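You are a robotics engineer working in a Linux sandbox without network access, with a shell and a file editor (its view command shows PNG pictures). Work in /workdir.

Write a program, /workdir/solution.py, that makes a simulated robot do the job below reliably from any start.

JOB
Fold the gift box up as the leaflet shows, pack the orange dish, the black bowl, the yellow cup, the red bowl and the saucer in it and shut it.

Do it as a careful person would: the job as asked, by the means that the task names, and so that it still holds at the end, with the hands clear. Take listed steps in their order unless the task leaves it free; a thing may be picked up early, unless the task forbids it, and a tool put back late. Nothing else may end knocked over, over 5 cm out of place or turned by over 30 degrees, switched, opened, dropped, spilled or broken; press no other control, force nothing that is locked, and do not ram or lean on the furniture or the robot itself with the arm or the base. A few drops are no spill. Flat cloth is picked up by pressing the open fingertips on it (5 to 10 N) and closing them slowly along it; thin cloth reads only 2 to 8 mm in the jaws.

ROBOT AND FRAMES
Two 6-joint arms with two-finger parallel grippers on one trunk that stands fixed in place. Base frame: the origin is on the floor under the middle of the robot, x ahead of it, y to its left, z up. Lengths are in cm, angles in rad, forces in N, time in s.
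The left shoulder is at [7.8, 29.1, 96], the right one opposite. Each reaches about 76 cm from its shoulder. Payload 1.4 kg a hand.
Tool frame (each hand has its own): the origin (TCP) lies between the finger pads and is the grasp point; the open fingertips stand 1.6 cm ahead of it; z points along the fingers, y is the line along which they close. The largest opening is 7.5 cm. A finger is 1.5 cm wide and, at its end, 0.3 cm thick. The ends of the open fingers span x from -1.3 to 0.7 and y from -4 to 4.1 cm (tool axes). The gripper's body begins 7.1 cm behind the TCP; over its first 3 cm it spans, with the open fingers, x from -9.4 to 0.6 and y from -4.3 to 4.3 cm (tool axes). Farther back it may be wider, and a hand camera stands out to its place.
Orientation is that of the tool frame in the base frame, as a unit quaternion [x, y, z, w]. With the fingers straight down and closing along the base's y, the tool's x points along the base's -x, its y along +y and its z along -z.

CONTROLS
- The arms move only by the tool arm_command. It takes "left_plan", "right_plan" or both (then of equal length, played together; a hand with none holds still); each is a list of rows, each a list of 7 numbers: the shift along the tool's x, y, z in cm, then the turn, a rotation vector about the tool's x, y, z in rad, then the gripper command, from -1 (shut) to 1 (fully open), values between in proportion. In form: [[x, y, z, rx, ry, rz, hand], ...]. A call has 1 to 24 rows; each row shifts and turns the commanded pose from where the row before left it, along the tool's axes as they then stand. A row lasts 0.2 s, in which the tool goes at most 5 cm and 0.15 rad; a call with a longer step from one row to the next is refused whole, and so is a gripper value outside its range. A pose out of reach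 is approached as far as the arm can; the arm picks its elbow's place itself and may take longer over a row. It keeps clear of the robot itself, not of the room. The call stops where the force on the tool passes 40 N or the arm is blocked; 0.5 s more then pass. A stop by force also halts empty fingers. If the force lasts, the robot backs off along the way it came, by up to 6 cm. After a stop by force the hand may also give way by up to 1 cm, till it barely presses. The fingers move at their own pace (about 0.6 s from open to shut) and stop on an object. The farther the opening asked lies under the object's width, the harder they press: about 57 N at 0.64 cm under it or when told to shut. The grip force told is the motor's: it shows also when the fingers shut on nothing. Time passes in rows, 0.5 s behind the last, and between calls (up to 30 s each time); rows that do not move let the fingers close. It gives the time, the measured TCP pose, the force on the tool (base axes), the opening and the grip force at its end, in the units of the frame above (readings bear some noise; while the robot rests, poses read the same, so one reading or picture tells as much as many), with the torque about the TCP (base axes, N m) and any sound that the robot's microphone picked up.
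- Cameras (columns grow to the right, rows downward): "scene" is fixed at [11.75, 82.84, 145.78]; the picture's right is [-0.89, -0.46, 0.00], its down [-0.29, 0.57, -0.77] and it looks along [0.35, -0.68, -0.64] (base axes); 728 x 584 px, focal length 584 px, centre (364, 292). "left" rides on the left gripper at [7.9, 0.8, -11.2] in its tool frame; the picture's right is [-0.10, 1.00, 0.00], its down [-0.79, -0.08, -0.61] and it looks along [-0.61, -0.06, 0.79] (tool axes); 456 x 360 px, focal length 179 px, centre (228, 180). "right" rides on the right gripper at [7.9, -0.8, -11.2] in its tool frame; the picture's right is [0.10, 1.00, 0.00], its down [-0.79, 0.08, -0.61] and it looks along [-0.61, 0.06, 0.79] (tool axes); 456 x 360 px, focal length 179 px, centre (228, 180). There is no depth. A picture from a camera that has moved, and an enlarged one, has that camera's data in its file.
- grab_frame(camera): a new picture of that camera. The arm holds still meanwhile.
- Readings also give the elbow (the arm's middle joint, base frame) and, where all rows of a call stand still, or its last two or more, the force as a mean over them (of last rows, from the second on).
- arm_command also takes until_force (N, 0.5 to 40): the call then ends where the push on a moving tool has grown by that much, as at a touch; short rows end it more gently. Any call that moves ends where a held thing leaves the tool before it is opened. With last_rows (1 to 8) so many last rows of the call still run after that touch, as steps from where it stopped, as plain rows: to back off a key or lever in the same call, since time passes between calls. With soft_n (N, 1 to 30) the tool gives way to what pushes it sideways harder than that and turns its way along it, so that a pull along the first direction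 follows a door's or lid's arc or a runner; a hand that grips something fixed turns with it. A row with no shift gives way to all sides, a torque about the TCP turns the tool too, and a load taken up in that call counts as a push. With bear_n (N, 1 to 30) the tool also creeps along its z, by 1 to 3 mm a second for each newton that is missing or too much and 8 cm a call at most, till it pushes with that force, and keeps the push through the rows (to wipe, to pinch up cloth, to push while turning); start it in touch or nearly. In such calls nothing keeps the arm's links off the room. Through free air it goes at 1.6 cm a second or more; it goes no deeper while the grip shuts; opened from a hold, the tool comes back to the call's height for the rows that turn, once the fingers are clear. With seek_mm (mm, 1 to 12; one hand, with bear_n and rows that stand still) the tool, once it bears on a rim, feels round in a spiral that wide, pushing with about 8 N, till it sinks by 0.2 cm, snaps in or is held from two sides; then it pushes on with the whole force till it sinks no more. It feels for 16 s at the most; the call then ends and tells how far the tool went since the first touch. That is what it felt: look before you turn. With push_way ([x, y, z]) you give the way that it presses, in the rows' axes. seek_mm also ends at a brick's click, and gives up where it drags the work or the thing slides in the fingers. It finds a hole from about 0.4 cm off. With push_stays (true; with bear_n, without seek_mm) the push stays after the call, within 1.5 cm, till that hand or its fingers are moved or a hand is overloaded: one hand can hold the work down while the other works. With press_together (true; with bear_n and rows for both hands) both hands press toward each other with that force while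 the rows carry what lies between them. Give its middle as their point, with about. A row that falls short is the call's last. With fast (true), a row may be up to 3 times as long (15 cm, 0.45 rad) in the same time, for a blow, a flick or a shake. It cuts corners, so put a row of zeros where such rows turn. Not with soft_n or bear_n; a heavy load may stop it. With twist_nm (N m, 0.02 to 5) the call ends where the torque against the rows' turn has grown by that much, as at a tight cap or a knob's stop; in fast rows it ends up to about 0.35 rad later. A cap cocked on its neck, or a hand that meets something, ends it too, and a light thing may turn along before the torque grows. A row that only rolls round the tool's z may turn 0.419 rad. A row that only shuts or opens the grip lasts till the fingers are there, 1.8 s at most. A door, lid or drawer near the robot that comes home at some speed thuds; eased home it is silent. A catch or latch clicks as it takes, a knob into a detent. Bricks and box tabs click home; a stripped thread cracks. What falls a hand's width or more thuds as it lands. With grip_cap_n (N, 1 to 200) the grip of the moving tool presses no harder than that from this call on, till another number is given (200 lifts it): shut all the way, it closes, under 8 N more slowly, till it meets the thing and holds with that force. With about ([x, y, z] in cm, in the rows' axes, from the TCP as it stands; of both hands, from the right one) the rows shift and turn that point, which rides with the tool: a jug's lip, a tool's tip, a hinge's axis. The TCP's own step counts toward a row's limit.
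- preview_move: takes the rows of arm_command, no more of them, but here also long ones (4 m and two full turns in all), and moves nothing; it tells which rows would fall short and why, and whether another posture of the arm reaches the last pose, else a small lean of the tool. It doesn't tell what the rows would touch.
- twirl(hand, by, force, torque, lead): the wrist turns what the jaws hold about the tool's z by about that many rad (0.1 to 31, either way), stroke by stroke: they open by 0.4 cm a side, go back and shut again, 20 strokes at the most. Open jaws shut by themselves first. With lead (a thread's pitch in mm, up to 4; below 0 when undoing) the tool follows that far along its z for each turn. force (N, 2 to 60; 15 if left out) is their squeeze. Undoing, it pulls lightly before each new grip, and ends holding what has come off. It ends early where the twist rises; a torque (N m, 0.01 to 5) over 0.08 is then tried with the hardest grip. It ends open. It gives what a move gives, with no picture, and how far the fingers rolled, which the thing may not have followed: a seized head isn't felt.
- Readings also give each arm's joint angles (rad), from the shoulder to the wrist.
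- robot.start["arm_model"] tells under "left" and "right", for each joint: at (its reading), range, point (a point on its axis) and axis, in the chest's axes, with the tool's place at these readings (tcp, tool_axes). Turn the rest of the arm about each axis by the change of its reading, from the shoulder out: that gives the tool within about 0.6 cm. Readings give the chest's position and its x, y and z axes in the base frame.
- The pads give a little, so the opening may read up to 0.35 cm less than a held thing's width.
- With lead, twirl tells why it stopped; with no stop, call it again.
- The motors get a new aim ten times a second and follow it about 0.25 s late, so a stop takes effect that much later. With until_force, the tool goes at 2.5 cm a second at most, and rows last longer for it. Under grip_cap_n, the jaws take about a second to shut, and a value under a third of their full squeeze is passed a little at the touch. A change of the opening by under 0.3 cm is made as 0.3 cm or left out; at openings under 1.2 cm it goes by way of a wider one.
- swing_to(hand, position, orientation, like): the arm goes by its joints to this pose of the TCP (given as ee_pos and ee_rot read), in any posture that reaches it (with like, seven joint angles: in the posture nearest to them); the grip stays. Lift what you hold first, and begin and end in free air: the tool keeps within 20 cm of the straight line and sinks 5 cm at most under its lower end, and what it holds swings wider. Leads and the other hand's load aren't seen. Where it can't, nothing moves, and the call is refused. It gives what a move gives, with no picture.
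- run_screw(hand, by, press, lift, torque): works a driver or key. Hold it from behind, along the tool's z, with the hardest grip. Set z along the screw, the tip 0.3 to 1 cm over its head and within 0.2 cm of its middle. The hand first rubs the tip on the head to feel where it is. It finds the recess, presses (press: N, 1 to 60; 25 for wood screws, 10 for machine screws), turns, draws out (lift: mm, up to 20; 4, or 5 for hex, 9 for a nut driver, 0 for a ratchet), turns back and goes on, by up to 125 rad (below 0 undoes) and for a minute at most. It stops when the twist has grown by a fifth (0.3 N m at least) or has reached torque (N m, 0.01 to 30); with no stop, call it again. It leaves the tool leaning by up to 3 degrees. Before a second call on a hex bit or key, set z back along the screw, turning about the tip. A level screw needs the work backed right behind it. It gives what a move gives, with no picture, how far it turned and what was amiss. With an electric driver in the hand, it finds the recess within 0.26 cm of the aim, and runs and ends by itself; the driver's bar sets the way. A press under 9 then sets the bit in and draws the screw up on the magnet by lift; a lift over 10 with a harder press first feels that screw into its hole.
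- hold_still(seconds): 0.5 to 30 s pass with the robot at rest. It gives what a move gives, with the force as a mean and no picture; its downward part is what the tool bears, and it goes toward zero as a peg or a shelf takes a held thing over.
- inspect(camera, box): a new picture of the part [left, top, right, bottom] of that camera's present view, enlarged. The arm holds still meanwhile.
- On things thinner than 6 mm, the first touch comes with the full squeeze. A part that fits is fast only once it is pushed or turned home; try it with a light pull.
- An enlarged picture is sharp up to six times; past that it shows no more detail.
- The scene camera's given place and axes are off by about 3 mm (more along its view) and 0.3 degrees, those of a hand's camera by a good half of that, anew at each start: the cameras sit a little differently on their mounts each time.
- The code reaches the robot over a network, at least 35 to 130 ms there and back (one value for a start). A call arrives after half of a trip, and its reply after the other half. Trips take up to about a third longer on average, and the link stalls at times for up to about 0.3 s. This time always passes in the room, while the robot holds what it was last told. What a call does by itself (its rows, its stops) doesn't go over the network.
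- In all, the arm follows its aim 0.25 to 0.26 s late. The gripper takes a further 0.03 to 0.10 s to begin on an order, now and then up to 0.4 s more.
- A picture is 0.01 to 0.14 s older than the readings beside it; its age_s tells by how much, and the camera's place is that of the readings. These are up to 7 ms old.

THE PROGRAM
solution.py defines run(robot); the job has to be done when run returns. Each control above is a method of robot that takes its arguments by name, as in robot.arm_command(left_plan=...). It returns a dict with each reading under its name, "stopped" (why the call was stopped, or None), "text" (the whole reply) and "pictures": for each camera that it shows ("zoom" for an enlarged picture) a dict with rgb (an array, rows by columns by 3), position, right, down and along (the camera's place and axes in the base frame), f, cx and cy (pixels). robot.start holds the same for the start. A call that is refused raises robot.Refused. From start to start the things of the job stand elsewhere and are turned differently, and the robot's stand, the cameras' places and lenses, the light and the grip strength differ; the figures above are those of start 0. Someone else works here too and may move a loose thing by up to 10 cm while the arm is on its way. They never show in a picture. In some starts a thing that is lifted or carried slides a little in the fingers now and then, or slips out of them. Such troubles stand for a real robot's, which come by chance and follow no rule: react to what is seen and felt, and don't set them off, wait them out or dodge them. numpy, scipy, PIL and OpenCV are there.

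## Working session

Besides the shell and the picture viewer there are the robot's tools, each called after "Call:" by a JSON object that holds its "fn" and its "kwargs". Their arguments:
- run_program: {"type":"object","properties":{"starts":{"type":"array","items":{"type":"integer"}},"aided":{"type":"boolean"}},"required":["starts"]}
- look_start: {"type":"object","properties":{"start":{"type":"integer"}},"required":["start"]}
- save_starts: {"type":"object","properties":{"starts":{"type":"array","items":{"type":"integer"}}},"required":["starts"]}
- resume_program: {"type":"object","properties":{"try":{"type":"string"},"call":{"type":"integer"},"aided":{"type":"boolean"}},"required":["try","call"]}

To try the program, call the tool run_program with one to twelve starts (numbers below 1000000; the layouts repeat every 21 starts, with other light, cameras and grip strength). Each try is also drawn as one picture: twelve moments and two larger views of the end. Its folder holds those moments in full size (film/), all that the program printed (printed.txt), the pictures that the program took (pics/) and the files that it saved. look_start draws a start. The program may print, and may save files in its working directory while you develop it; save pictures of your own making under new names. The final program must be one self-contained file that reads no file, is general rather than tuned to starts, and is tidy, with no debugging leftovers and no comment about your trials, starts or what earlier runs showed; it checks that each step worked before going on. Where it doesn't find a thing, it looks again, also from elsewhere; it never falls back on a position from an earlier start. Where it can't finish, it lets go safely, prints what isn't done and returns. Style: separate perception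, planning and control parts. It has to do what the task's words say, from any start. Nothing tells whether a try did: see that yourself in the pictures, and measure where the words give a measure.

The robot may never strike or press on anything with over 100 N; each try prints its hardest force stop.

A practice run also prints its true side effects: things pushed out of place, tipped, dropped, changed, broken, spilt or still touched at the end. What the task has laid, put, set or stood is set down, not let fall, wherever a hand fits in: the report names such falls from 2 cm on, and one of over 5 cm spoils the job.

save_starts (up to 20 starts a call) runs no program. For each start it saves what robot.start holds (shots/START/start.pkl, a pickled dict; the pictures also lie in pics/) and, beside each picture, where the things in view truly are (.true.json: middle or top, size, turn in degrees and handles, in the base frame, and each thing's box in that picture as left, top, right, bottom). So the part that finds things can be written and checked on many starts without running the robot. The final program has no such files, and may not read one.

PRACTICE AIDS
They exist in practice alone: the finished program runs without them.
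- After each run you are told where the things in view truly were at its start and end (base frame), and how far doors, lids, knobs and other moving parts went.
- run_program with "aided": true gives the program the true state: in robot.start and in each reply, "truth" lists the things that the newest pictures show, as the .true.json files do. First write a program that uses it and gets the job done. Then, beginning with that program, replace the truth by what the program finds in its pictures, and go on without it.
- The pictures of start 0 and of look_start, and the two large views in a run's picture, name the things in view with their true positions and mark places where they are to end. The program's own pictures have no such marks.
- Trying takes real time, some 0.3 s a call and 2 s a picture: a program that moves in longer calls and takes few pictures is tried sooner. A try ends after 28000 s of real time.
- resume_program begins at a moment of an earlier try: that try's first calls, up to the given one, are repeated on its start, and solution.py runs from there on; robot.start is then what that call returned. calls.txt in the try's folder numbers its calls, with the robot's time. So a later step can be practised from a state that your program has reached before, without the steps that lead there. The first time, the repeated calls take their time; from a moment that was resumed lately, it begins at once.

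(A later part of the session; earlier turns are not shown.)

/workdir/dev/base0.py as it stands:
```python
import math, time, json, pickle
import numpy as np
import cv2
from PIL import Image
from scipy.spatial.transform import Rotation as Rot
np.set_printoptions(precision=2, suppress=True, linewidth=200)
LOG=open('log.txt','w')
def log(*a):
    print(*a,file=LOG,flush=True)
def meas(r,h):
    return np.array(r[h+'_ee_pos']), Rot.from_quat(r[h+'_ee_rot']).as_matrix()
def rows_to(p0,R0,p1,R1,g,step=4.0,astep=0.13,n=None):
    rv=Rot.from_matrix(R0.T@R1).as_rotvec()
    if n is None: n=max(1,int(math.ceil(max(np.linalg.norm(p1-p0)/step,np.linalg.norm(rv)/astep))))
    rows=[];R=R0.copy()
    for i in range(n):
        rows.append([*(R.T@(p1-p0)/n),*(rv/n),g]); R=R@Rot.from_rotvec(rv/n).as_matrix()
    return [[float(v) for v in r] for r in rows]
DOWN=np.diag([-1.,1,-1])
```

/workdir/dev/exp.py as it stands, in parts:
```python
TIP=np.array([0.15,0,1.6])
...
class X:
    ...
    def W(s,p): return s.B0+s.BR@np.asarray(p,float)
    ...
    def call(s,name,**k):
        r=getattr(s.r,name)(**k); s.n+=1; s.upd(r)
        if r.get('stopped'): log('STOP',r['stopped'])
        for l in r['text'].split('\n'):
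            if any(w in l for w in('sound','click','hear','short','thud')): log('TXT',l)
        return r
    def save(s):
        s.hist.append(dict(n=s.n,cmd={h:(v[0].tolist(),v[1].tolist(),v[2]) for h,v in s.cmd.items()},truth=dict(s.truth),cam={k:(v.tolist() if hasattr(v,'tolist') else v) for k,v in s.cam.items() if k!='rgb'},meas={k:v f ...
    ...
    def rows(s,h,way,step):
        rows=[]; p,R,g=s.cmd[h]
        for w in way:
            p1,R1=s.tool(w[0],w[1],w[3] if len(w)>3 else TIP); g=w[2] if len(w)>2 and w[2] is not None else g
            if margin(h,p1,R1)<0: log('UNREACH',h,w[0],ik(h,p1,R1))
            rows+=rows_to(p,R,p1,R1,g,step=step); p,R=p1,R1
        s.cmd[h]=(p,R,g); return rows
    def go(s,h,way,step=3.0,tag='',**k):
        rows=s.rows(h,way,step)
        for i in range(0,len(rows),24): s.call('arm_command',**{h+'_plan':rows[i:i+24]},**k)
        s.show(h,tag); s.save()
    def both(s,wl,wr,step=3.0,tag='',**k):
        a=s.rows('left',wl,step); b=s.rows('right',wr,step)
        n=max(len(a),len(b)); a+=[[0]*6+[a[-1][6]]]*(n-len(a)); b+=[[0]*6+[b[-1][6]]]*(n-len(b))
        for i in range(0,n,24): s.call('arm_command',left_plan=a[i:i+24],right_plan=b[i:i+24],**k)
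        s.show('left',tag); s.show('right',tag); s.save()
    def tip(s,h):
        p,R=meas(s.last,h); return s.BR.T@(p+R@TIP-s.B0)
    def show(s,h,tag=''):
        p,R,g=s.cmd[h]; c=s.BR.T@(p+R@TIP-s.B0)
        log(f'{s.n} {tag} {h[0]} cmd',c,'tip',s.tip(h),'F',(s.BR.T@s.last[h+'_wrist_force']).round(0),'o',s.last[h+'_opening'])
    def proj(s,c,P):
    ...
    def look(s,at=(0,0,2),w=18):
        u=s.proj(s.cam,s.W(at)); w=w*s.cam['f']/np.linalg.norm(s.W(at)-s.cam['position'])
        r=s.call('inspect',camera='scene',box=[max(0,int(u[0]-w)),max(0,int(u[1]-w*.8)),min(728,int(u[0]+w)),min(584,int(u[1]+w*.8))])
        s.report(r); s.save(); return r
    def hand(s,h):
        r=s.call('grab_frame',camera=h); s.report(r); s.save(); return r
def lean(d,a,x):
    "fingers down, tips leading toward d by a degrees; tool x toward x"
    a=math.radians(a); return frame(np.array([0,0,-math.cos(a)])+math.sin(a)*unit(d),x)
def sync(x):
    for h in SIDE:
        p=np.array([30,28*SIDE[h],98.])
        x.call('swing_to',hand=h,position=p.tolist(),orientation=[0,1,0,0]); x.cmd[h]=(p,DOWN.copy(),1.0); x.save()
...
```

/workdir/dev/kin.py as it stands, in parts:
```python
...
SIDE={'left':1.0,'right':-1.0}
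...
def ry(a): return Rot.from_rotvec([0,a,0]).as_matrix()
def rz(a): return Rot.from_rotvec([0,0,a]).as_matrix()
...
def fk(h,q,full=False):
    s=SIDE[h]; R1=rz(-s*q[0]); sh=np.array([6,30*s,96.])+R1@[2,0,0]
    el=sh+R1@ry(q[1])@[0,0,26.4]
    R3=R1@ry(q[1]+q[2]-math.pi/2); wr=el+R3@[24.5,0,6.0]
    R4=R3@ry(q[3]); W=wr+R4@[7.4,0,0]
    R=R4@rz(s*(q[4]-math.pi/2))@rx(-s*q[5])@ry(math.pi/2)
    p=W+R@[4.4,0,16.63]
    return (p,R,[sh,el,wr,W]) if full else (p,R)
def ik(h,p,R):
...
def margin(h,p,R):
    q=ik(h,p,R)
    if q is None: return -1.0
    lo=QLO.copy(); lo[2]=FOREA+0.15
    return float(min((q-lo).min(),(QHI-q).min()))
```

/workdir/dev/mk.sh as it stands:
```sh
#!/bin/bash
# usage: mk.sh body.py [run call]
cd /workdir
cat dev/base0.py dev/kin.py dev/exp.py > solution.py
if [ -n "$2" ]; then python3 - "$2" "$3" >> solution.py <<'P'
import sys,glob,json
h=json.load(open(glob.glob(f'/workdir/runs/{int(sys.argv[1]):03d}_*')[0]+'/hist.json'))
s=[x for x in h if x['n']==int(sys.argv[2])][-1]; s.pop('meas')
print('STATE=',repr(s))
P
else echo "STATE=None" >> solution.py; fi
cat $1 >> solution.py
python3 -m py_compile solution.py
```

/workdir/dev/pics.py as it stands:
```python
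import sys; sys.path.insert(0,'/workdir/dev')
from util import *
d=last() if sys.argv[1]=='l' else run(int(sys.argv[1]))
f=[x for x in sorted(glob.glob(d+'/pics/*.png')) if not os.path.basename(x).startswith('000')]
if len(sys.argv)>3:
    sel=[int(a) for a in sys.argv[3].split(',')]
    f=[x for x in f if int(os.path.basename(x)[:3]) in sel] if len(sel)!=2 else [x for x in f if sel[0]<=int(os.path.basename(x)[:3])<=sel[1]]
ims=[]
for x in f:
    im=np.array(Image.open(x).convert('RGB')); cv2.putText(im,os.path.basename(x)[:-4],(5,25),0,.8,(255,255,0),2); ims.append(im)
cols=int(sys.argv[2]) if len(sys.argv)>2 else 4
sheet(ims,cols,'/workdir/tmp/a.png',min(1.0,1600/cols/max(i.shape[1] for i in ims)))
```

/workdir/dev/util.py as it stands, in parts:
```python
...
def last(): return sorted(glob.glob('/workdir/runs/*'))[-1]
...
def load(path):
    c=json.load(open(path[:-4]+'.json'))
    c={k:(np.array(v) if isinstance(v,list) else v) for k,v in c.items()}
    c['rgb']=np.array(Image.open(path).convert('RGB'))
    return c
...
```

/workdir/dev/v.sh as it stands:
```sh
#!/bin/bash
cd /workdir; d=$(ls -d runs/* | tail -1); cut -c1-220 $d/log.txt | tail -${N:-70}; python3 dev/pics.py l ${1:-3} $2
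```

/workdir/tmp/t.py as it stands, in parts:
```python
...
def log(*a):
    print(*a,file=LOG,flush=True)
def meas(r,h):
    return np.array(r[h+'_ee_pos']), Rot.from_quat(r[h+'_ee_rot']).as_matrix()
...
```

Call:
{"fn": "run_program", "kwargs": {"starts": [4], "aided": true}}

```text
start 4: the program ran to its end; ended at 19 s after 22 calls; force stops 0; side effects: market is still touched; picture: runs/010_start4/film.png
truly, at the start (base frame, cm): gift box middle [44.7, -2.4, 74.1], turned -14.0 degrees; orange dish middle [52.4, -34.6, 74.9], turned -89.0 degrees; gift box inside top [44.8, -2.3, 74.3], turned -14.0 degrees; black bowl middle [60.9, -31.2, 75.0], turned 56.0 degrees; yellow cup middle [39.5, -29.2, 75.1], turned -43.0 degrees; red bowl middle [43.8, 39.5, 75.0], turned -51.0 degrees; saucer middle [34.6, 34.2, 74.8], turned -95.0 degrees; gift box lid flap middle [52.5, 28.8, 74.1], turned to 0.0 degrees (shut 90.0, open 0.0); gift box left lid wing middle [40.7, 21.5, 74.1], turned to 0.0 degrees (shut 90.0, open 0.0); gift box lid middle [50.0, 18.8, 74.1], turned to 0.0 degrees (shut 90.0, open 0.0); gift box inner wall middle [40.6, -18.9, 74.1], turned to -0.0 degrees (shut 90.0, open 0.0); gift box left back ear middle [37.0, 11.0, 74.1], turned to 0.0 degrees (shut 90.0, open 0.0)
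truly, at the end (base frame, cm): gift box middle [44.9, -2.4, 74.1], turned -14.0 degrees; orange dish middle [52.4, -34.6, 74.9], turned -89.0 degrees; gift box inside top [45.0, -2.2, 74.3], turned -14.0 degrees; black bowl middle [60.9, -31.2, 75.0], turned 56.0 degrees; yellow cup middle [39.5, -29.2, 75.1], turned -43.0 degrees; red bowl middle [43.8, 39.5, 75.0], turned -51.0 degrees; saucer middle [34.6, 34.2, 74.8], turned -95.0 degrees; gift box left side middle [34.5, 0.3, 74.1], turned to 0.0 degrees (shut 90.0, open 0.0); gift box right side middle [55.3, -5.0, 74.1], turned to 0.0 degrees (shut 90.0, open 0.0); gift box left back ear middle [37.3, 11.1, 74.2], turned to 0.0 degrees (shut 90.0, open 0.0); gift box front wall middle [42.1, -13.2, 74.1], turned to 0.0 degrees (shut 90.0, open 0.0); gift box right front ear middle [52.5, -15.9, 74.2], turned to 0.0 degrees (shut 90.0, open 0.0); gift box left front ear middle [31.8, -10.6, 74.2], turned to 0.0 degrees (shut 90.0, open 0.0); gift box back wall middle [47.7, 8.5, 74.1], turned to 0.0 degrees (shut 90.0, open 0.0); gift box right back ear middle [58.0, 5.8, 74.2], turned to 0.0 degrees (shut 90.0, open 0.0); gift box wall top middle [41.4, -16.0, 74.2], turned to -0.0 degrees (shut 90.0, open 0.0)
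truly, parts that move: gift box lid flap turns from 90 (shut) to 0 (open) degrees: 0 at the start, 0 to 0 on the way, 0 at the end; gift box left lid wing turns from 90 (shut) to 0 (open) degrees: 0 at the start, 0 to 0 on the way, 0 at the end; gift box lid turns from 90 (shut) to 0 (open) degrees: 0 at the start, 0 to 0 on the way, 0 at the end; gift box inner wall turns from 90 (shut) to 0 (open) degrees: -0 at the start, -0 to -0 on the way, -0 at the end; gift box left back ear turns from 90 (shut) to 0 (open) degrees: 0 at the start, 0 to 0 on the way, 0 at the end; gift box back wall turns from 90 (shut) to 0 (open) degrees: -0 at the start, -0 to -0 on the way, 0 at the end; gift box left side turns from 90 (shut) to 0 (open) degrees: -0 at the start, -0 to -0 on the way, 0 at the end; gift box right lid wing turns from 90 (shut) to 0 (open) degrees: 0 at the start, 0 to 0 on the way, 0 at the end
```

```bash
/workdir/dev/v.sh 4
```

```text
3  l cmd [-14.3  -0.    8. ] tip [-14.18   0.04   8.27] F [-0.  2.  2.] o 0.0
3  r cmd [ 4. -0.  8.] tip [ 4.35 -0.18  8.44] F [-5. -5.  0.] o 5.6
4  l cmd [-14.3  -0.    2. ] tip [-14.24  -0.07   2.33] F [-0.  0.  2.] o 0.0
4  r cmd [ 4. -0.  1.] tip [4.39 0.08 2.02] F [-1.  0.  2.] o 5.6
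5  l cmd [-14.3  -0.    0.4] tip [-14.24  -0.11   0.84] F [-0. -0.  2.] o 0.0
5  r cmd [ 4. -0. -3.] tip [4.35 0.12 0.48] F [-3. -3. 11.] o 5.6
6  l cmd [-13.3  -0.    0.4] tip [-13.98   0.06   0.82] F [-8.  5.  7.] o 0.0
7  l cmd [-12.5   0.    0.4] tip [-13.45  -0.06   0.8 ] F [-7.  2.  6.] o 0.0
8  l cmd [-11.8   0.    0.4] tip [-13.39  -0.03   0.81] F [-10.   2.   8.] o 0.0
    ([44.7, -2.4, 74.1], -14.0, 0) {}
10  l cmd [-11.6  -0.    1. ] tip [-13.36  -0.03   0.84] F [-10.   1.   6.] o 0.0
    ([44.7, -2.4, 74.1], -14.0, 0) {}
12  l cmd [-11.5  -0.    1.5] tip [-13.34  -0.03   0.88] F [-9. -0.  3.] o 0.0
    ([44.7, -2.4, 74.1], -14.0, 0) {}
14  l cmd [-11.3   0.    2. ] tip [-13.29  -0.02   0.88] F [-7. -0.  2.] o 0.0
    ([44.7, -2.4, 74.1], -14.0, 0) {}
16  l cmd [-11.    0.    2.6] tip [-13.23   0.18   0.93] F [-4. -2. -4.] o 0.0
    ([44.8, -2.4, 74.1], -14.0, 0) {}
18  l cmd [-10.3  -0.    3.4] tip [-11.64   0.68   1.93] F [-0. -1. -2.] o 0.0
    ([44.9, -2.4, 74.1], -14.0, 0) {}
20  l cmd [-9.5 -0.   4. ] tip [-10.2    0.13   3.05] F [-1. -1. -3.] o 0.0
    ([44.9, -2.4, 74.1], -14.0, 0) {}
    ([44.9, -2.4, 74.1], -14.0, 0) {}
```

View /workdir/tmp/a.png

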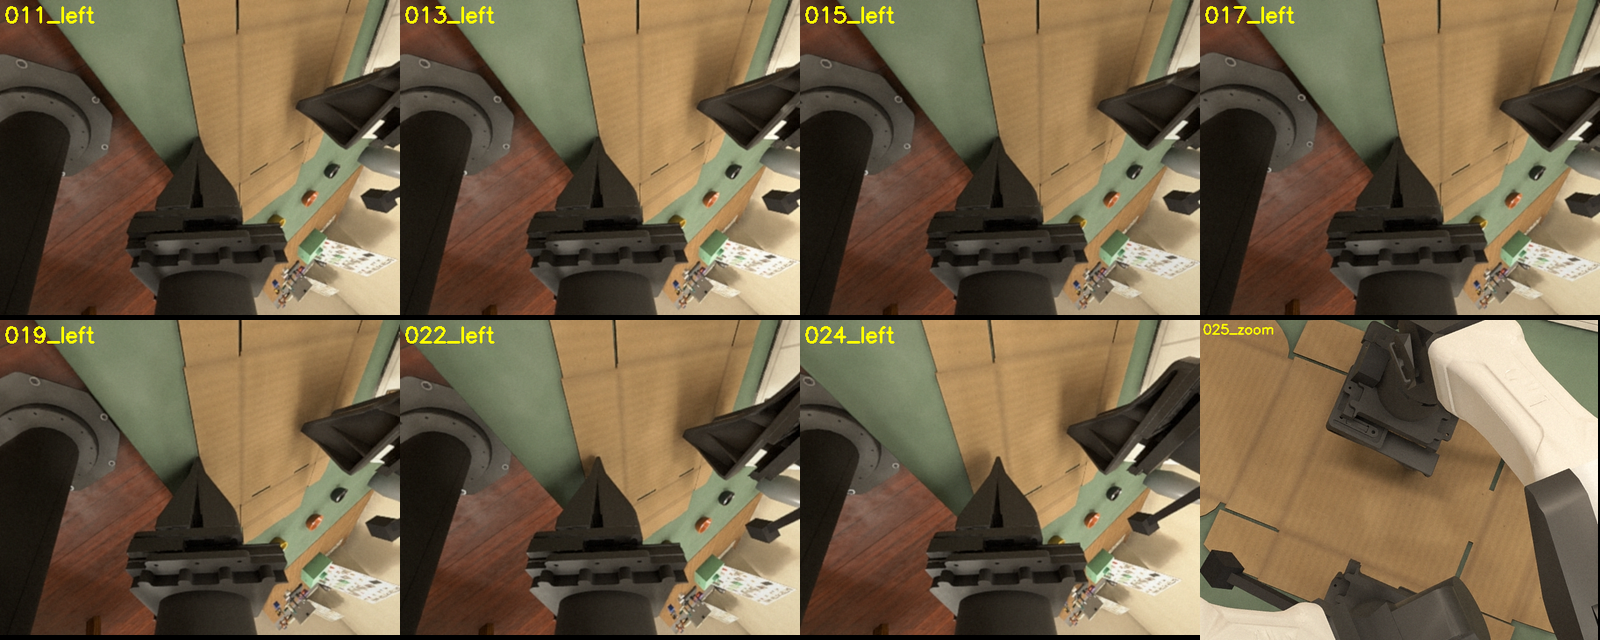

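```bash
cd /workdir; cat >> dev/exp.py <<'E'
def gcmd(o): return 2*o/7.5-1
def fin(R,d,o):
    "offset of the trailing finger's tip"
    s=-np.sign(R[:,1]@d); return np.array([0.15,s*(o/2+0.1),1.6])
E
cat > tmp/e1.py <<'E'
def main(x):
    sync(x)
    Rr=lean([0,1,0],15,[0,-1,0]); d=np.array([1.,0,0])
    x.both([([-14.3,0,10],lean(d,15,[0,1,0]),1)],[([5,0,8],Rr,0.3)])
    x.go('right',[([5,0,1],Rr),([5,0,-4],Rr)],step=2)
    for a,o in ((15,7.5),(35,5),(55,3)):
        Rl=lean(d,a,[0,1,0]); f=fin(Rl,d,o); g=gcmd(o)
        x.go('left',[([-14.3,0,4],Rl,g,f),([-14.3,0,0.0],Rl,g,f)],step=2,tag=f'lean{a}')
        x.go('left',[([-11.5,0,0.0],Rl,g,f)],step=1)
        x.hand('left')
        for u,z in ((-11.3,1.6),(-11,2.6),(-10.3,3.4)):
            x.go('left',[([u,0,z],Rl,g,f)],step=.5)
            x.hand('left')
        x.go('left',[([-14.3,0,4],Rl,g,f)])
    x.look()
E
dev/mk.sh tmp/e1.py
```

```text
(no output)
```

Call:
{"fn": "run_program", "kwargs": {"starts": [4], "aided": true}}

```text
start 4: the program ran to its end; ended at 33 s after 35 calls; force stops 1, the hardest at 40 N; side effects: none; picture: runs/011_start4/film.png
truly, at the start (base frame, cm): gift box middle [44.7, -2.4, 74.1], turned -14.0 degrees; orange dish middle [52.4, -34.6, 74.9], turned -89.0 degrees; gift box inside top [44.8, -2.3, 74.3], turned -14.0 degrees; black bowl middle [60.9, -31.2, 75.0], turned 56.0 degrees; yellow cup middle [39.5, -29.2, 75.1], turned -43.0 degrees; red bowl middle [43.8, 39.5, 75.0], turned -51.0 degrees; saucer middle [34.6, 34.2, 74.8], turned -95.0 degrees; gift box lid flap middle [52.5, 28.8, 74.1], turned to 0.0 degrees (shut 90.0, open 0.0); gift box left lid wing middle [40.7, 21.5, 74.1], turned to 0.0 degrees (shut 90.0, open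 0.0); gift box lid middle [50.0, 18.8, 74.1], turned to 0.0 degrees (shut 90.0, open 0.0); gift box inner wall middle [40.6, -18.9, 74.1], turned to -0.0 degrees (shut 90.0, open 0.0); gift box left back ear middle [37.0, 11.0, 74.1], turned to 0.0 degrees (shut 90.0, open 0.0)
truly, at the end (base frame, cm): gift box middle [45.8, -2.6, 74.2], turned -13.0 degrees; orange dish middle [52.4, -34.6, 74.9], turned -89.0 degrees; gift box inside top [45.9, -2.5, 74.3], turned -13.0 degrees; black bowl middle [60.9, -31.2, 75.0], turned 56.0 degrees; yellow cup middle [39.5, -29.2, 75.1], turned -43.0 degrees; red bowl middle [43.8, 39.5, 75.0], turned -51.0 degrees; saucer middle [34.6, 34.2, 74.8], turned -95.0 degrees; gift box right side middle [56.3, -5.0, 74.2], turned to 0.0 degrees (shut 90.0, open 0.0); gift box left side middle [35.4, -0.3, 74.2], turned to -0.0 degrees (shut 90.0, open 0.0); gift box front wall middle [43.3, -13.6, 74.2], turned to 0.0 degrees (shut 90.0, open 0.0); gift box right front ear middle [53.8, -16.0, 74.2], turned to 0.0 degrees (shut 90.0, open 0.0); gift box back wall middle [48.3, 8.3, 74.2], turned to -0.0 degrees (shut 90.0, open 0.0); gift box right back ear middle [58.7, 5.9, 74.2], turned to 0.0 degrees (shut 90.0, open 0.0); gift box wall top middle [42.7, -16.4, 74.2], turned to -0.0 degrees (shut 90.0, open 0.0); gift box left back ear middle [37.9, 10.6, 74.2], turned to 0.0 degrees (shut 90.0, open 0.0); gift box left front ear middle [32.9, -11.2, 74.2], turned to 0.0 degrees (shut 90.0, open 0.0)
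truly, parts that move: gift box lid flap turns from 90 (shut) to 0 (open) degrees: 0 at the start, 0 to 0 on the way, 0 at the end; gift box left lid wing turns from 90 (shut) to 0 (open) degrees: 0 at the start, 0 to 0 on the way, 0 at the end; gift box lid turns from 90 (shut) to 0 (open) degrees: 0 at the start, 0 to 0 on the way, 0 at the end; gift box inner wall turns from 90 (shut) to 0 (open) degrees: -0 at the start, -0 to -0 on the way, -0 at the end; gift box left back ear turns from 90 (shut) to 0 (open) degrees: 0 at the start, 0 to 0 on the way, 0 at the end; gift box back wall turns from 90 (shut) to 0 (open) degrees: -0 at the start, -0 to -0 on the way, -0 at the end; gift box left side turns from 90 (shut) to 0 (open) degrees: -0 at the start, -0 to -0 on the way, -0 at the end; gift box right lid wing turns from 90 (shut) to 0 (open) degrees: 0 at the start, 0 to 0 on the way, 0 at the end
```

```bash
/workdir/dev/v.sh 4
```

```text
3  l cmd [-14.3  -0.   10. ] tip [-14.55   0.43  10.11] F [-3.  5.  0.] o 7.51
3  r cmd [5. 0. 8.] tip [ 5.38 -0.19  8.44] F [-4. -4.  0.] o 4.9
TXT right hand out of reach, approached as far as the arm can: row 5 (row 5: the arm would meet the other arm; short by 1.5 cm and 0.0 rad)
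4  r cmd [ 5.  0. -4.] tip [ 5.42 -0.01  1.81] F [-1. -1.  2.] o 4.9
5 lean15 l cmd [-10.58  -0.     1.  ] tip [-10.44  -0.3    1.66] F [-0. -1.  2.] o 7.51
6  l cmd [-7.78 -0.    1.  ] tip [-9.46  0.08  1.24] F [-8.  2.  4.] o 7.51
    ([44.7, -2.4, 74.1], -14.0, 0) {}
8  l cmd [-7.58  0.    2.6 ] tip [-8.2  -0.08  1.96] F [-5.  3.  0.] o 7.51
    ([45.3, -2.6, 74.2], -13.0, 0) {}
10  l cmd [-7.28  0.    3.6 ] tip [-7.88 -0.09  2.58] F [-1. -0. -2.] o 7.51
    ([45.3, -2.6, 74.2], -13.0, 0) {}
12  l cmd [-6.58 -0.    4.4 ] tip [-7.16 -0.19  3.51] F [-2.  1. -1.] o 7.51
    ([45.3, -2.6, 74.2], -13.0, 0) {}
14  l cmd [-10.58  -0.     5.  ] tip [-10.75   0.28   4.59] F [ 7. -6. -2.] o 7.51
STOP stopped in row 5 (left hand): the force on the tool passed its limit at 40 N (the readings are from after the stop); the commanded pose is now the measured one
15 lean35 l cmd [-12.17   0.     1.49] tip [-11.84  -0.25   2.32] F [0. 0. 0.] o 4.99
16  l cmd [-9.37 -0.    1.49] tip [-9.04 -0.26  2.62] F [-3.  3.  2.] o 4.99
    ([45.8, -2.6, 74.2], -13.0, 0) {}
18  l cmd [-9.17  0.    3.09] tip [-9.29  0.01  2.91] F [-1.  0. -3.] o 4.99
    ([45.8, -2.6, 74.2], -13.0, 0) {}
20  l cmd [-8.87  0.    4.09] tip [-9.02  0.1   3.99] F [ 1. -0. -4.] o 4.99
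    ([45.8, -2.6, 74.2], -13.0, 0) {}
22  l cmd [-8.17 -0.    4.89] tip [-8.36 -0.05  4.75] F [-2. -0. -3.] o 4.99
    ([45.8, -2.6, 74.2], -13.0, 0) {}
24  l cmd [-12.17   0.     5.49] tip [-11.75  -0.4    5.82] F [ 5. -5. -2.] o 4.99
TXT left hand out of reach, approached as far as the arm can: row 4 (row 4: the arm would meet the robot's body; short by 1.2 cm and 0.0 rad)
25 lean55 l cmd [-13.38   0.     1.31] tip [-13.16  -0.33   5.41] F [ 0. -1.  3.] o 2.99
26  l cmd [-10.58  -0.     1.31] tip [-10.7   0.1   5.4] F [-3.  1.  2.] o 2.99
    ([45.8, -2.6, 74.2], -13.0, 0) {}
28  l cmd [-10.38   0.     2.91] tip [-10.5   -0.02   6.19] F [ 0. -1. -3.] o 2.99
    ([45.8, -2.6, 74.2], -13.0, 0) {}
30  l cmd [-10.08   0.     3.91] tip [-10.13   0.01   7.08] F [-1. -0. -5.] o 2.99
    ([45.8, -2.6, 74.2], -13.0, 0) {}
32  l cmd [-9.38 -0.    4.71] tip [-9.62 -0.05  7.92] F [-1.  1. -2.] o 2.99
    ([45.8, -2.6, 74.2], -13.0, 0) {}
34  l cmd [-13.38   0.     5.31] tip [-13.08  -0.37   8.82] F [ 4. -4. -4.] o 2.99
    ([45.8, -2.6, 74.2], -13.0, 0) {}
```

View /workdir/tmp/a.png

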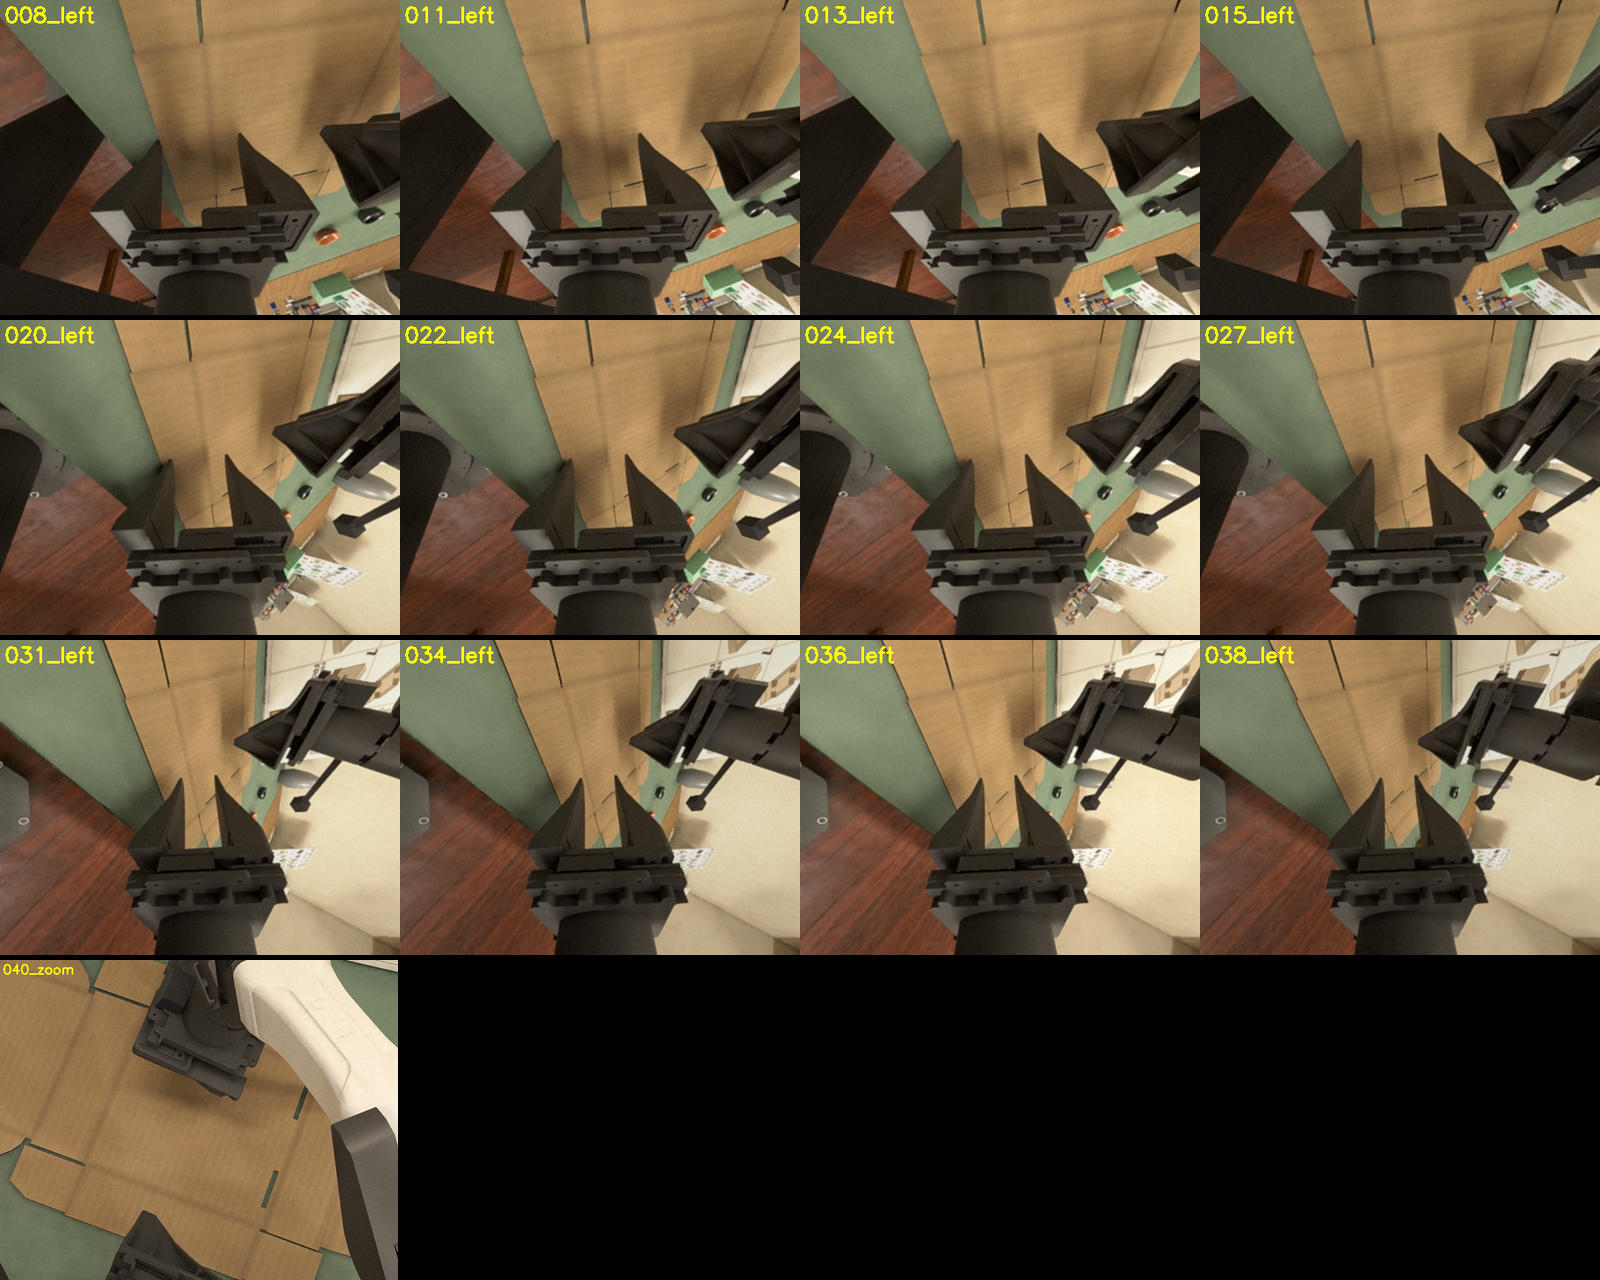

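```bash
cd /workdir; cat > tmp/e1.py <<'E'
def main(x):
    sync(x)
    Rr=lean([0,1,0],40,[0,-1,0]); d=np.array([1.,0,0])
    x.go('right',[([4,-3,8],Rr,0.3),([4,-3,1],Rr),([4,-3,-3.5],Rr)],step=3)
    for a,o in ((15,7.5),(35,5)):
        Rl=lean(d,a,[0,1,0]); f=fin(Rl,d,o); g=gcmd(o)
        x.go('left',[([-14.3,2,8],Rl,g,f),([-14.3,2,3],Rl,g,f),([-14.3,2,-0.2],Rl,g,f)],step=3,tag=f'lean{a}')
        x.go('left',[([-11.3,2,-0.2],Rl,g,f)],step=1)
        x.hand('left')
        for u,z in ((-11.1,1.6),(-10.8,2.6),(-10.3,3.4)):
            x.go('left',[([u,2,z],Rl,g,f)],step=.5)
            x.hand('left')
        x.go('left',[([-14.3,2,4],Rl,g,f)])
E
dev/mk.sh tmp/e1.py
```

```text
(no output)
```

Call:
{"fn": "run_program", "kwargs": {"starts": [4], "aided": true}}

```text
start 4: the program ran to its end; ended at 27 s after 23 calls; force stops 1, the hardest at 40 N; side effects: none; picture: runs/012_start4/film.png
truly, at the start (base frame, cm): gift box middle [44.7, -2.4, 74.1], turned -14.0 degrees; orange dish middle [52.4, -34.6, 74.9], turned -89.0 degrees; gift box inside top [44.8, -2.3, 74.3], turned -14.0 degrees; black bowl middle [60.9, -31.2, 75.0], turned 56.0 degrees; yellow cup middle [39.5, -29.2, 75.1], turned -43.0 degrees; red bowl middle [43.8, 39.5, 75.0], turned -51.0 degrees; saucer middle [34.6, 34.2, 74.8], turned -95.0 degrees; gift box lid flap middle [52.5, 28.8, 74.1], turned to 0.0 degrees (shut 90.0, open 0.0); gift box left lid wing middle [40.7, 21.5, 74.1], turned to 0.0 degrees (shut 90.0, open 0.0); gift box lid middle [50.0, 18.8, 74.1], turned to 0.0 degrees (shut 90.0, open 0.0); gift box inner wall middle [40.6, -18.9, 74.1], turned to -0.0 degrees (shut 90.0, open 0.0); gift box left back ear middle [37.0,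 11.0, 74.1], turned to 0.0 degrees (shut 90.0, open 0.0)
truly, at the end (base frame, cm): gift box middle [46.0, -1.0, 74.2], turned -13.0 degrees; orange dish middle [52.4, -34.6, 74.9], turned -89.0 degrees; gift box inside top [46.1, -0.9, 74.3], turned -13.0 degrees; black bowl middle [60.9, -31.2, 75.0], turned 56.0 degrees; red bowl middle [43.8, 39.5, 75.0], turned -51.0 degrees; saucer middle [34.6, 34.2, 74.8], turned -95.0 degrees; gift box left side middle [35.6, 1.3, 74.2], turned to -0.0 degrees (shut 90.0, open 0.0); gift box right side middle [56.5, -3.4, 74.2], turned to 0.1 degrees (shut 90.0, open 0.0); gift box front wall middle [43.6, -12.0, 74.2], turned to 0.0 degrees (shut 90.0, open 0.0); gift box right front ear middle [54.0, -14.4, 74.2], turned to 0.1 degrees (shut 90.0, open 0.0); gift box wall top middle [42.9, -14.8, 74.2], turned to -0.0 degrees (shut 90.0, open 0.0); gift box left back ear middle [38.1, 12.2, 74.2], turned to 0.2 degrees (shut 90.0, open 0.0); gift box inner wall middle [42.3, -17.6, 74.2], turned to -0.0 degrees (shut 90.0, open 0.0); gift box left front ear middle [33.1, -9.7, 74.2], turned to 0.0 degrees (shut 90.0, open 0.0); gift box back wall middle [48.5, 9.9, 74.2], turned to -0.0 degrees (shut 90.0, open 0.0); gift box right back ear middle [58.9, 7.5, 74.2], turned to 0.2 degrees (shut 90.0, open 0.0)
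truly, parts that move: gift box lid flap turns from 90 (shut) to 0 (open) degrees: 0 at the start, 0 to 0 on the way, 0 at the end; gift box left lid wing turns from 90 (shut) to 0 (open) degrees: 0 at the start, 0 to 0 on the way, 0 at the end; gift box lid turns from 90 (shut) to 0 (open) degrees: 0 at the start, 0 to 0 on the way, 0 at the end; gift box inner wall turns from 90 (shut) to 0 (open) degrees: -0 at the start, -0 to -0 on the way, -0 at the end; gift box left back ear turns from 90 (shut) to 0 (open) degrees: 0 at the start, 0 to 0.3 on the way, 0.2 at the end; gift box back wall turns from 90 (shut) to 0 (open) degrees: -0 at the start, -0 to -0 on the way, -0 at the end; gift box left side turns from 90 (shut) to 0 (open) degrees: -0 at the start, -0 to 0.2 on the way, -0 at the end; gift box right lid wing turns from 90 (shut) to 0 (open) degrees: 0 at the start, 0 to 0 on the way, 0 at the end
```

```bash
/workdir/dev/v.sh 4
```

```text
3  r cmd [ 4.  -3.  -3.5] tip [ 5.47 -1.44  0.52] F [-3. -3.  9.] o 4.9
4 lean15 l cmd [-10.58   2.     0.8 ] tip [-10.36   1.9    1.38] F [-1.  0.  5.] o 7.48
5  l cmd [-7.58  2.    0.8 ] tip [-9.69  2.11  1.08] F [-8.  2.  4.] o 7.51
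    ([45.8, -1.1, 74.1], -13.0, 0) {}
7  l cmd [-7.38  2.    2.6 ] tip [-8.55  2.18  1.58] F [-1.  0. -1.] o 7.51
    ([45.8, -1.1, 74.1], -13.0, 0) {}
9  l cmd [-7.08  2.    3.6 ] tip [-7.81  1.94  2.51] F [ 0. -1. -3.] o 7.51
    ([45.9, -1.1, 74.1], -13.0, 0) {}
11  l cmd [-6.58  2.    4.4 ] tip [-7.33  1.95  3.29] F [-1. -0. -2.] o 7.51
    ([45.9, -1.1, 74.1], -13.0, 0) {}
13  l cmd [-10.58   2.     5.  ] tip [-10.75   2.17   4.31] F [ 6. -4. -2.] o 7.51
STOP stopped in row 7 (left hand): the force on the tool passed its limit at 40 N (the readings are from after the stop); the commanded pose is now the measured one
14 lean35 l cmd [-12.17   2.     1.29] tip [-12.04   1.68   2.28] F [0. 0. 1.] o 4.99
15  l cmd [-9.17  2.    1.29] tip [-9.15  1.64  2.6 ] F [-3.  3.  1.] o 4.99
    ([46.0, -1.0, 74.2], -13.0, 0) {}
17  l cmd [-8.97  2.    3.09] tip [-9.29  1.97  3.24] F [-1. -0. -2.] o 4.99
    ([46.0, -1.0, 74.2], -13.0, 0) {}
19  l cmd [-8.67  2.    4.09] tip [-8.97  2.04  4.21] F [-2.  1. -4.] o 4.99
    ([46.0, -1.0, 74.2], -13.0, 0) {}
21  l cmd [-8.17  2.    4.89] tip [-8.42  1.92  5.02] F [-1.  1. -3.] o 4.99
    ([46.0, -1.0, 74.2], -13.0, 0) {}
23  l cmd [-12.17   2.     5.49] tip [-11.79   1.73   5.95] F [ 4. -3. -3.] o 4.99
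```

View /workdir/tmp/a.png

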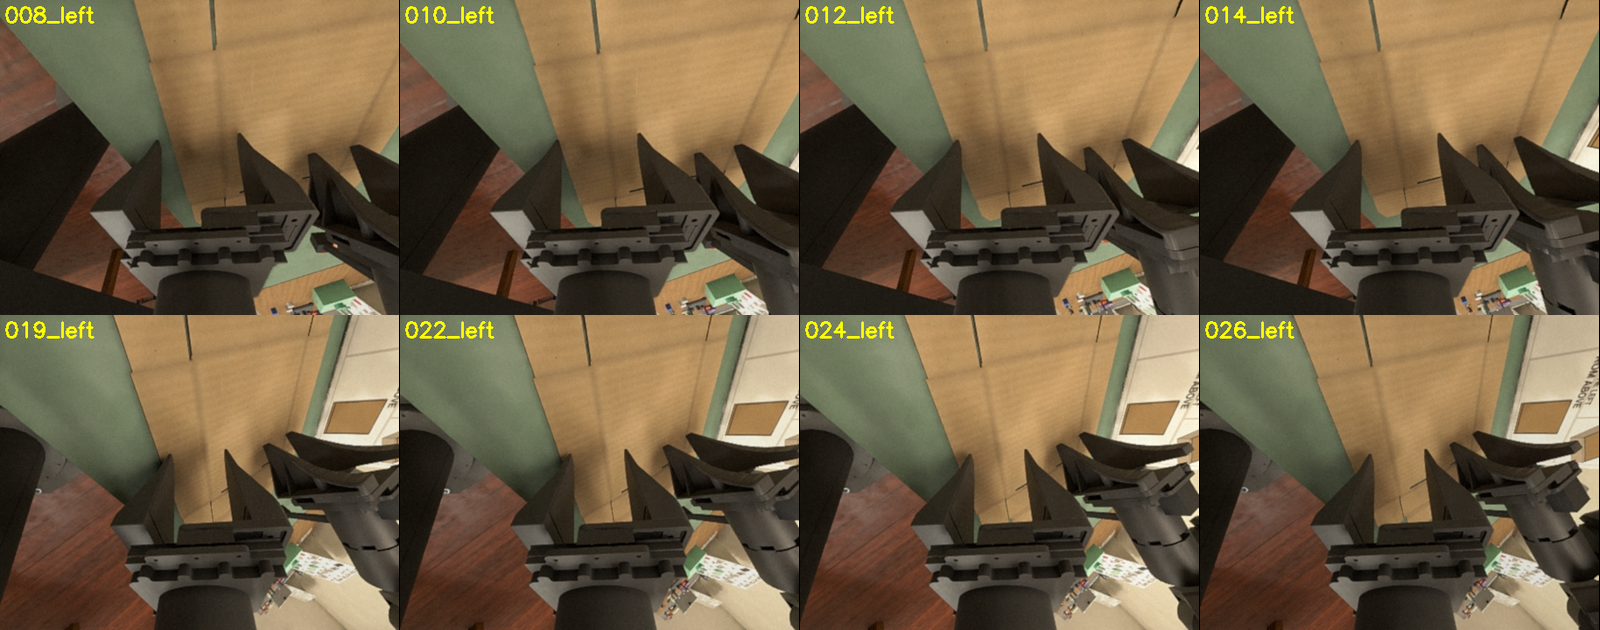

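```bash
cd /workdir; cat >> dev/kin.py <<'E'
def jac(h,q,P=None):
    s=SIDE[h]; p,R,(sh,el,wr,W)=fk(h,q,True)
    if P is None: P=p
    R1=rz(-s*q[0]); n=R1[:,1]; R4=R1@ry(q[1]+q[2]-math.pi/2+q[3])
    ax=[np.array([0,0,-s]),n,n,n,s*R4[:,2],-s*R[:,2]]; at=[np.array([6,30*s,96.]),sh,el,wr,W,W]
    return np.array([np.r_[np.cross(a,P-o)/100,a] for a,o in zip(ax,at)]).T
def joints(r,h): return np.array(r[h+'_joint angles'])[[0,1,3,4,5,6]]
E
cat dev/base0.py dev/kin.py > tmp/t.py; cat >> tmp/t.py <<'E'
import glob
D=[];T=[]
for n,lim in ((9,99),(10,99),(12,13)):
    H=json.load(open(glob.glob(f'/workdir/runs/{n:03d}_*')[0]+'/hist.json'))
    for e in H:
        if e['n']<3 or e['n']>lim: continue
        for h in SIDE:
            m=e['meas']; q=joints(m,h); qc=ik(h,np.array(e['cmd'][h][0]),np.array(e['cmd'][h][1]))
            tau=jac(h,q).T@np.r_[m[h+'_wrist_force'],m[h+'_moment']]
            D.append(qc-q);T.append(tau)
D=np.array(D);T=np.array(T)
for j in range(6):
    k=np.polyfit(D[:,j],-T[:,j],1); print(j,k,'res',np.std(-T[:,j]-np.polyval(k,D[:,j])).round(3),'range',D[:,j].min().round(3),D[:,j].max().round(3))
H=json.load(open(glob.glob(f'/workdir/runs/009_*')[0]+'/hist.json'))
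for e in H[:9]:
    print(e['n'],[((ik(h,np.array(e['cmd'][h][0]),np.array(e['cmd'][h][1]))-joints(e['meas'],h))*1000).round().tolist() for h in SIDE])
E
cd tmp; python3 t.py
```

```text
0 [55.59  0.05] res 0.281 range -0.048 0.011
1 [65.59 -0.04] res 0.58 range -0.023 0.067
2 [69.4  -0.09] res 0.506 range -0.024 0.028
3 [16.27 -0.08] res 0.367 range -0.08 0.018
4 [12.76  0.03] res 0.26 range -0.03 0.058
5 [18.41  0.07] res 0.077 range -0.024 0.006
1 [[2.0, -14.0, 9.0, 13.0, 2.0, -2.0], [1.0, 1.0, -0.0, 2.0, -2.0, 1.0]]
2 [[2.0, -16.0, 9.0, 11.0, 2.0, -2.0], [2.0, -11.0, 9.0, 13.0, 5.0, 4.0]]
3 [[7.0, 7.0, 9.0, -11.0, 7.0, -8.0], [4.0, 7.0, 1.0, -9.0, -4.0, -3.0]]
4 [[6.0, 7.0, 9.0, -11.0, 7.0, -8.0], [0.0, 8.0, 15.0, -14.0, -6.0, -7.0]]
5 [[4.0, 7.0, 9.0, -10.0, 7.0, -8.0], [0.0, 9.0, 11.0, -13.0, -6.0, -7.0]]
6 [[4.0, 7.0, 9.0, -10.0, 7.0, -8.0], [0.0, 11.0, 7.0, -13.0, -6.0, -5.0]]
7 [[4.0, 7.0, 9.0, -10.0, 7.0, -8.0], [0.0, 14.0, 5.0, -10.0, -6.0, -5.0]]
8 [[4.0, 7.0, 9.0, -10.0, 7.0, -8.0], [0.0, 19.0, 5.0, -19.0, -6.0, -5.0]]
9 [[4.0, 7.0, 9.0, -10.0, 7.0, -8.0], [2.0, 30.0, 8.0, -31.0, -6.0, -5.0]]
```

```bash
cd /workdir; cat >> dev/kin.py <<'E'
KP=np.array([80.,80,80,10,10,10])
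def loaded(h,p,R,F,P=None):
    q=ik(h,p,R)
    if q is None: return p,R
    return fk(h,q+jac(h,q,P)[:3].T@F/KP)
E
python3 - <<'E'
s=open('/workdir/dev/exp.py').read()
s=s.replace("""            if margin(h,p1,R1)<0: log('UNREACH',h,w[0],ik(h,p1,R1))
""","""            if margin(h,p1,R1)<0: log('UNREACH',h,w[0],ik(h,p1,R1))
            if len(w)>4: p1,R1=loaded(h,p1,R1,s.BR@np.array(w[4],float),s.W(w[0]))
""")
s=s.replace("""        if r.get('stopped'): log('STOP',r['stopped'])
""","""        if r.get('stopped'):
            log('STOP',r['stopped'])
            for h in SIDE:
                if h+' hand' in r['stopped']: s.cmd[h]=(*meas(r,h),s.cmd[h][2])
""")
s=s.replace("""    def go(s,h,way,step=3.0,tag='',**k):
        rows=s.rows(h,way,step)
""","""    def go(s,h,way,step=3.0,tag='',still=0,**k):
        rows=s.rows(h,way,step); rows+=[[0]*6+[rows[-1][6]]]*still
""")
s=s.replace("""'tip',s.tip(h),'F',(s.BR.T@s.last[h+'_wrist_force']).round(0)""","""'tip',s.tip(h),'F',(s.BR.T@s.last.get(h+'_mean force',s.last[h+'_wrist_force'])).round(1)""")
open('/workdir/dev/exp.py','w').write(s)
E
cat > tmp/e1.py <<'E'
def main(x):
    sync(x)
    Rr=lean([0,1,0],35,[0,-1,0]); d=np.array([1.,0,0]); P=[4,-3,0.4]
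    x.go('right',[([4,-3,8],Rr,0.3),([4,-3,2],Rr)],step=3)
    for F in (3,8,14,20): x.go('right',[(P,Rr,0.3,TIP,[0,0,-F])],step=.6,still=3,tag=f'F{F}')
    for a,o in ((15,7.5),(35,5)):
        Rl=lean(d,a,[0,1,0]); f=fin(Rl,d,o); g=gcmd(o)
        x.go('left',[([-14.3,2,8],Rl,g,f),([-14.3,2,2],Rl,g,f)],step=3,tag=f'lean{a}')
        x.go('left',[([-14.3,2,0.2],Rl,g,f,[0,0,-4])],step=.5,still=3)
        x.go('left',[([-13.2,2,0.2],Rl,g,f,[6,0,-4])],step=.5,still=3)
        x.go('left',[([-13.2,2,0.2],Rl,g,f,[12,0,-2])],step=.5,still=3)
        x.hand('left')
        for u,z in ((-13.1,0.8),(-12.9,1.6),(-12.5,2.6)):
            x.go('left',[([u,2,z],Rl,g,f,[12,0,1])],step=.4,still=3)
            x.hand('left')
        x.go('left',[([-14.3,2,4],Rl,g,f)])
E
dev/mk.sh tmp/e1.py
```

```text
(no output)
```

Call:
{"fn": "run_program", "kwargs": {"starts": [4], "aided": true}}

```text
start 4: the program ran to its end; ended at 51 s after 31 calls; force stops 2, the hardest at 40 N; side effects: none; picture: runs/013_start4/film.png
truly, at the start (base frame, cm): gift box middle [44.7, -2.4, 74.1], turned -14.0 degrees; orange dish middle [52.4, -34.6, 74.9], turned -89.0 degrees; gift box inside top [44.8, -2.3, 74.3], turned -14.0 degrees; black bowl middle [60.9, -31.2, 75.0], turned 56.0 degrees; yellow cup middle [39.5, -29.2, 75.1], turned -43.0 degrees; red bowl middle [43.8, 39.5, 75.0], turned -51.0 degrees; saucer middle [34.6, 34.2, 74.8], turned -95.0 degrees; gift box lid flap middle [52.5, 28.8, 74.1], turned to 0.0 degrees (shut 90.0, open 0.0); gift box left lid wing middle [40.7, 21.5, 74.1], turned to 0.0 degrees (shut 90.0, open 0.0); gift box lid middle [50.0, 18.8, 74.1], turned to 0.0 degrees (shut 90.0, open 0.0); gift box inner wall middle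 [40.6, -18.9, 74.1], turned to -0.0 degrees (shut 90.0, open 0.0); gift box left back ear middle [37.0, 11.0, 74.1], turned to 0.0 degrees (shut 90.0, open 0.0)
truly, at the end (base frame, cm): gift box middle [45.1, -2.3, 74.1], turned -15.0 degrees; orange dish middle [52.4, -34.6, 74.9], turned -89.0 degrees; gift box inside top [45.1, -2.2, 74.3], turned -15.0 degrees; black bowl middle [60.9, -31.2, 75.0], turned 56.0 degrees; red bowl middle [43.8, 39.5, 75.0], turned -51.0 degrees; saucer middle [34.6, 34.2, 74.8], turned -95.0 degrees; gift box left side middle [34.7, 0.4, 74.2], turned to 0.7 degrees (shut 90.0, open 0.0); gift box front wall middle [42.2, -13.2, 74.2], turned to 0.0 degrees (shut 90.0, open 0.0); gift box right side middle [55.4, -5.1, 74.2], turned to 0.0 degrees (shut 90.0, open 0.0); gift box right front ear middle [52.5, -16.0, 74.2], turned to 0.0 degrees (shut 90.0, open 0.0); gift box wall top middle [41.4, -16.0, 74.2], turned to -0.0 degrees (shut 90.0, open 0.0); gift box left back ear middle [37.6, 11.2, 74.2], turned to 0.0 degrees (shut 90.0, open 0.0); gift box inner wall middle [40.7, -18.7, 74.2], turned to -0.0 degrees (shut 90.0, open 0.0); gift box left front ear middle [31.8, -10.4, 74.2], turned to 0.0 degrees (shut 90.0, open 0.0); gift box back wall middle [48.0, 8.5, 74.2], turned to 0.0 degrees (shut 90.0, open 0.0); gift box right back ear middle [58.3, 5.7, 74.2], turned to 0.0 degrees (shut 90.0, open 0.0)
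truly, parts that move: gift box lid flap turns from 90 (shut) to 0 (open) degrees: 0 at the start, 0 to 0 on the way, 0 at the end; gift box left lid wing turns from 90 (shut) to 0 (open) degrees: 0 at the start, 0 to 0 on the way, 0 at the end; gift box lid turns from 90 (shut) to 0 (open) degrees: 0 at the start, 0 to 0 on the way, 0 at the end; gift box inner wall turns from 90 (shut) to 0 (open) degrees: -0 at the start, -0 to -0 on the way, -0 at the end; gift box left back ear turns from 90 (shut) to 0 (open) degrees: 0 at the start, 0 to 0 on the way, 0 at the end; gift box back wall turns from 90 (shut) to 0 (open) degrees: -0 at the start, -0 to -0 on the way, 0 at the end; gift box left side turns from 90 (shut) to 0 (open) degrees: -0 at the start, -0 to 0.7 on the way, 0.7 at the end; gift box right lid wing turns from 90 (shut) to 0 (open) degrees: 0 at the start, 0 to 0 on the way, 0 at the end
```

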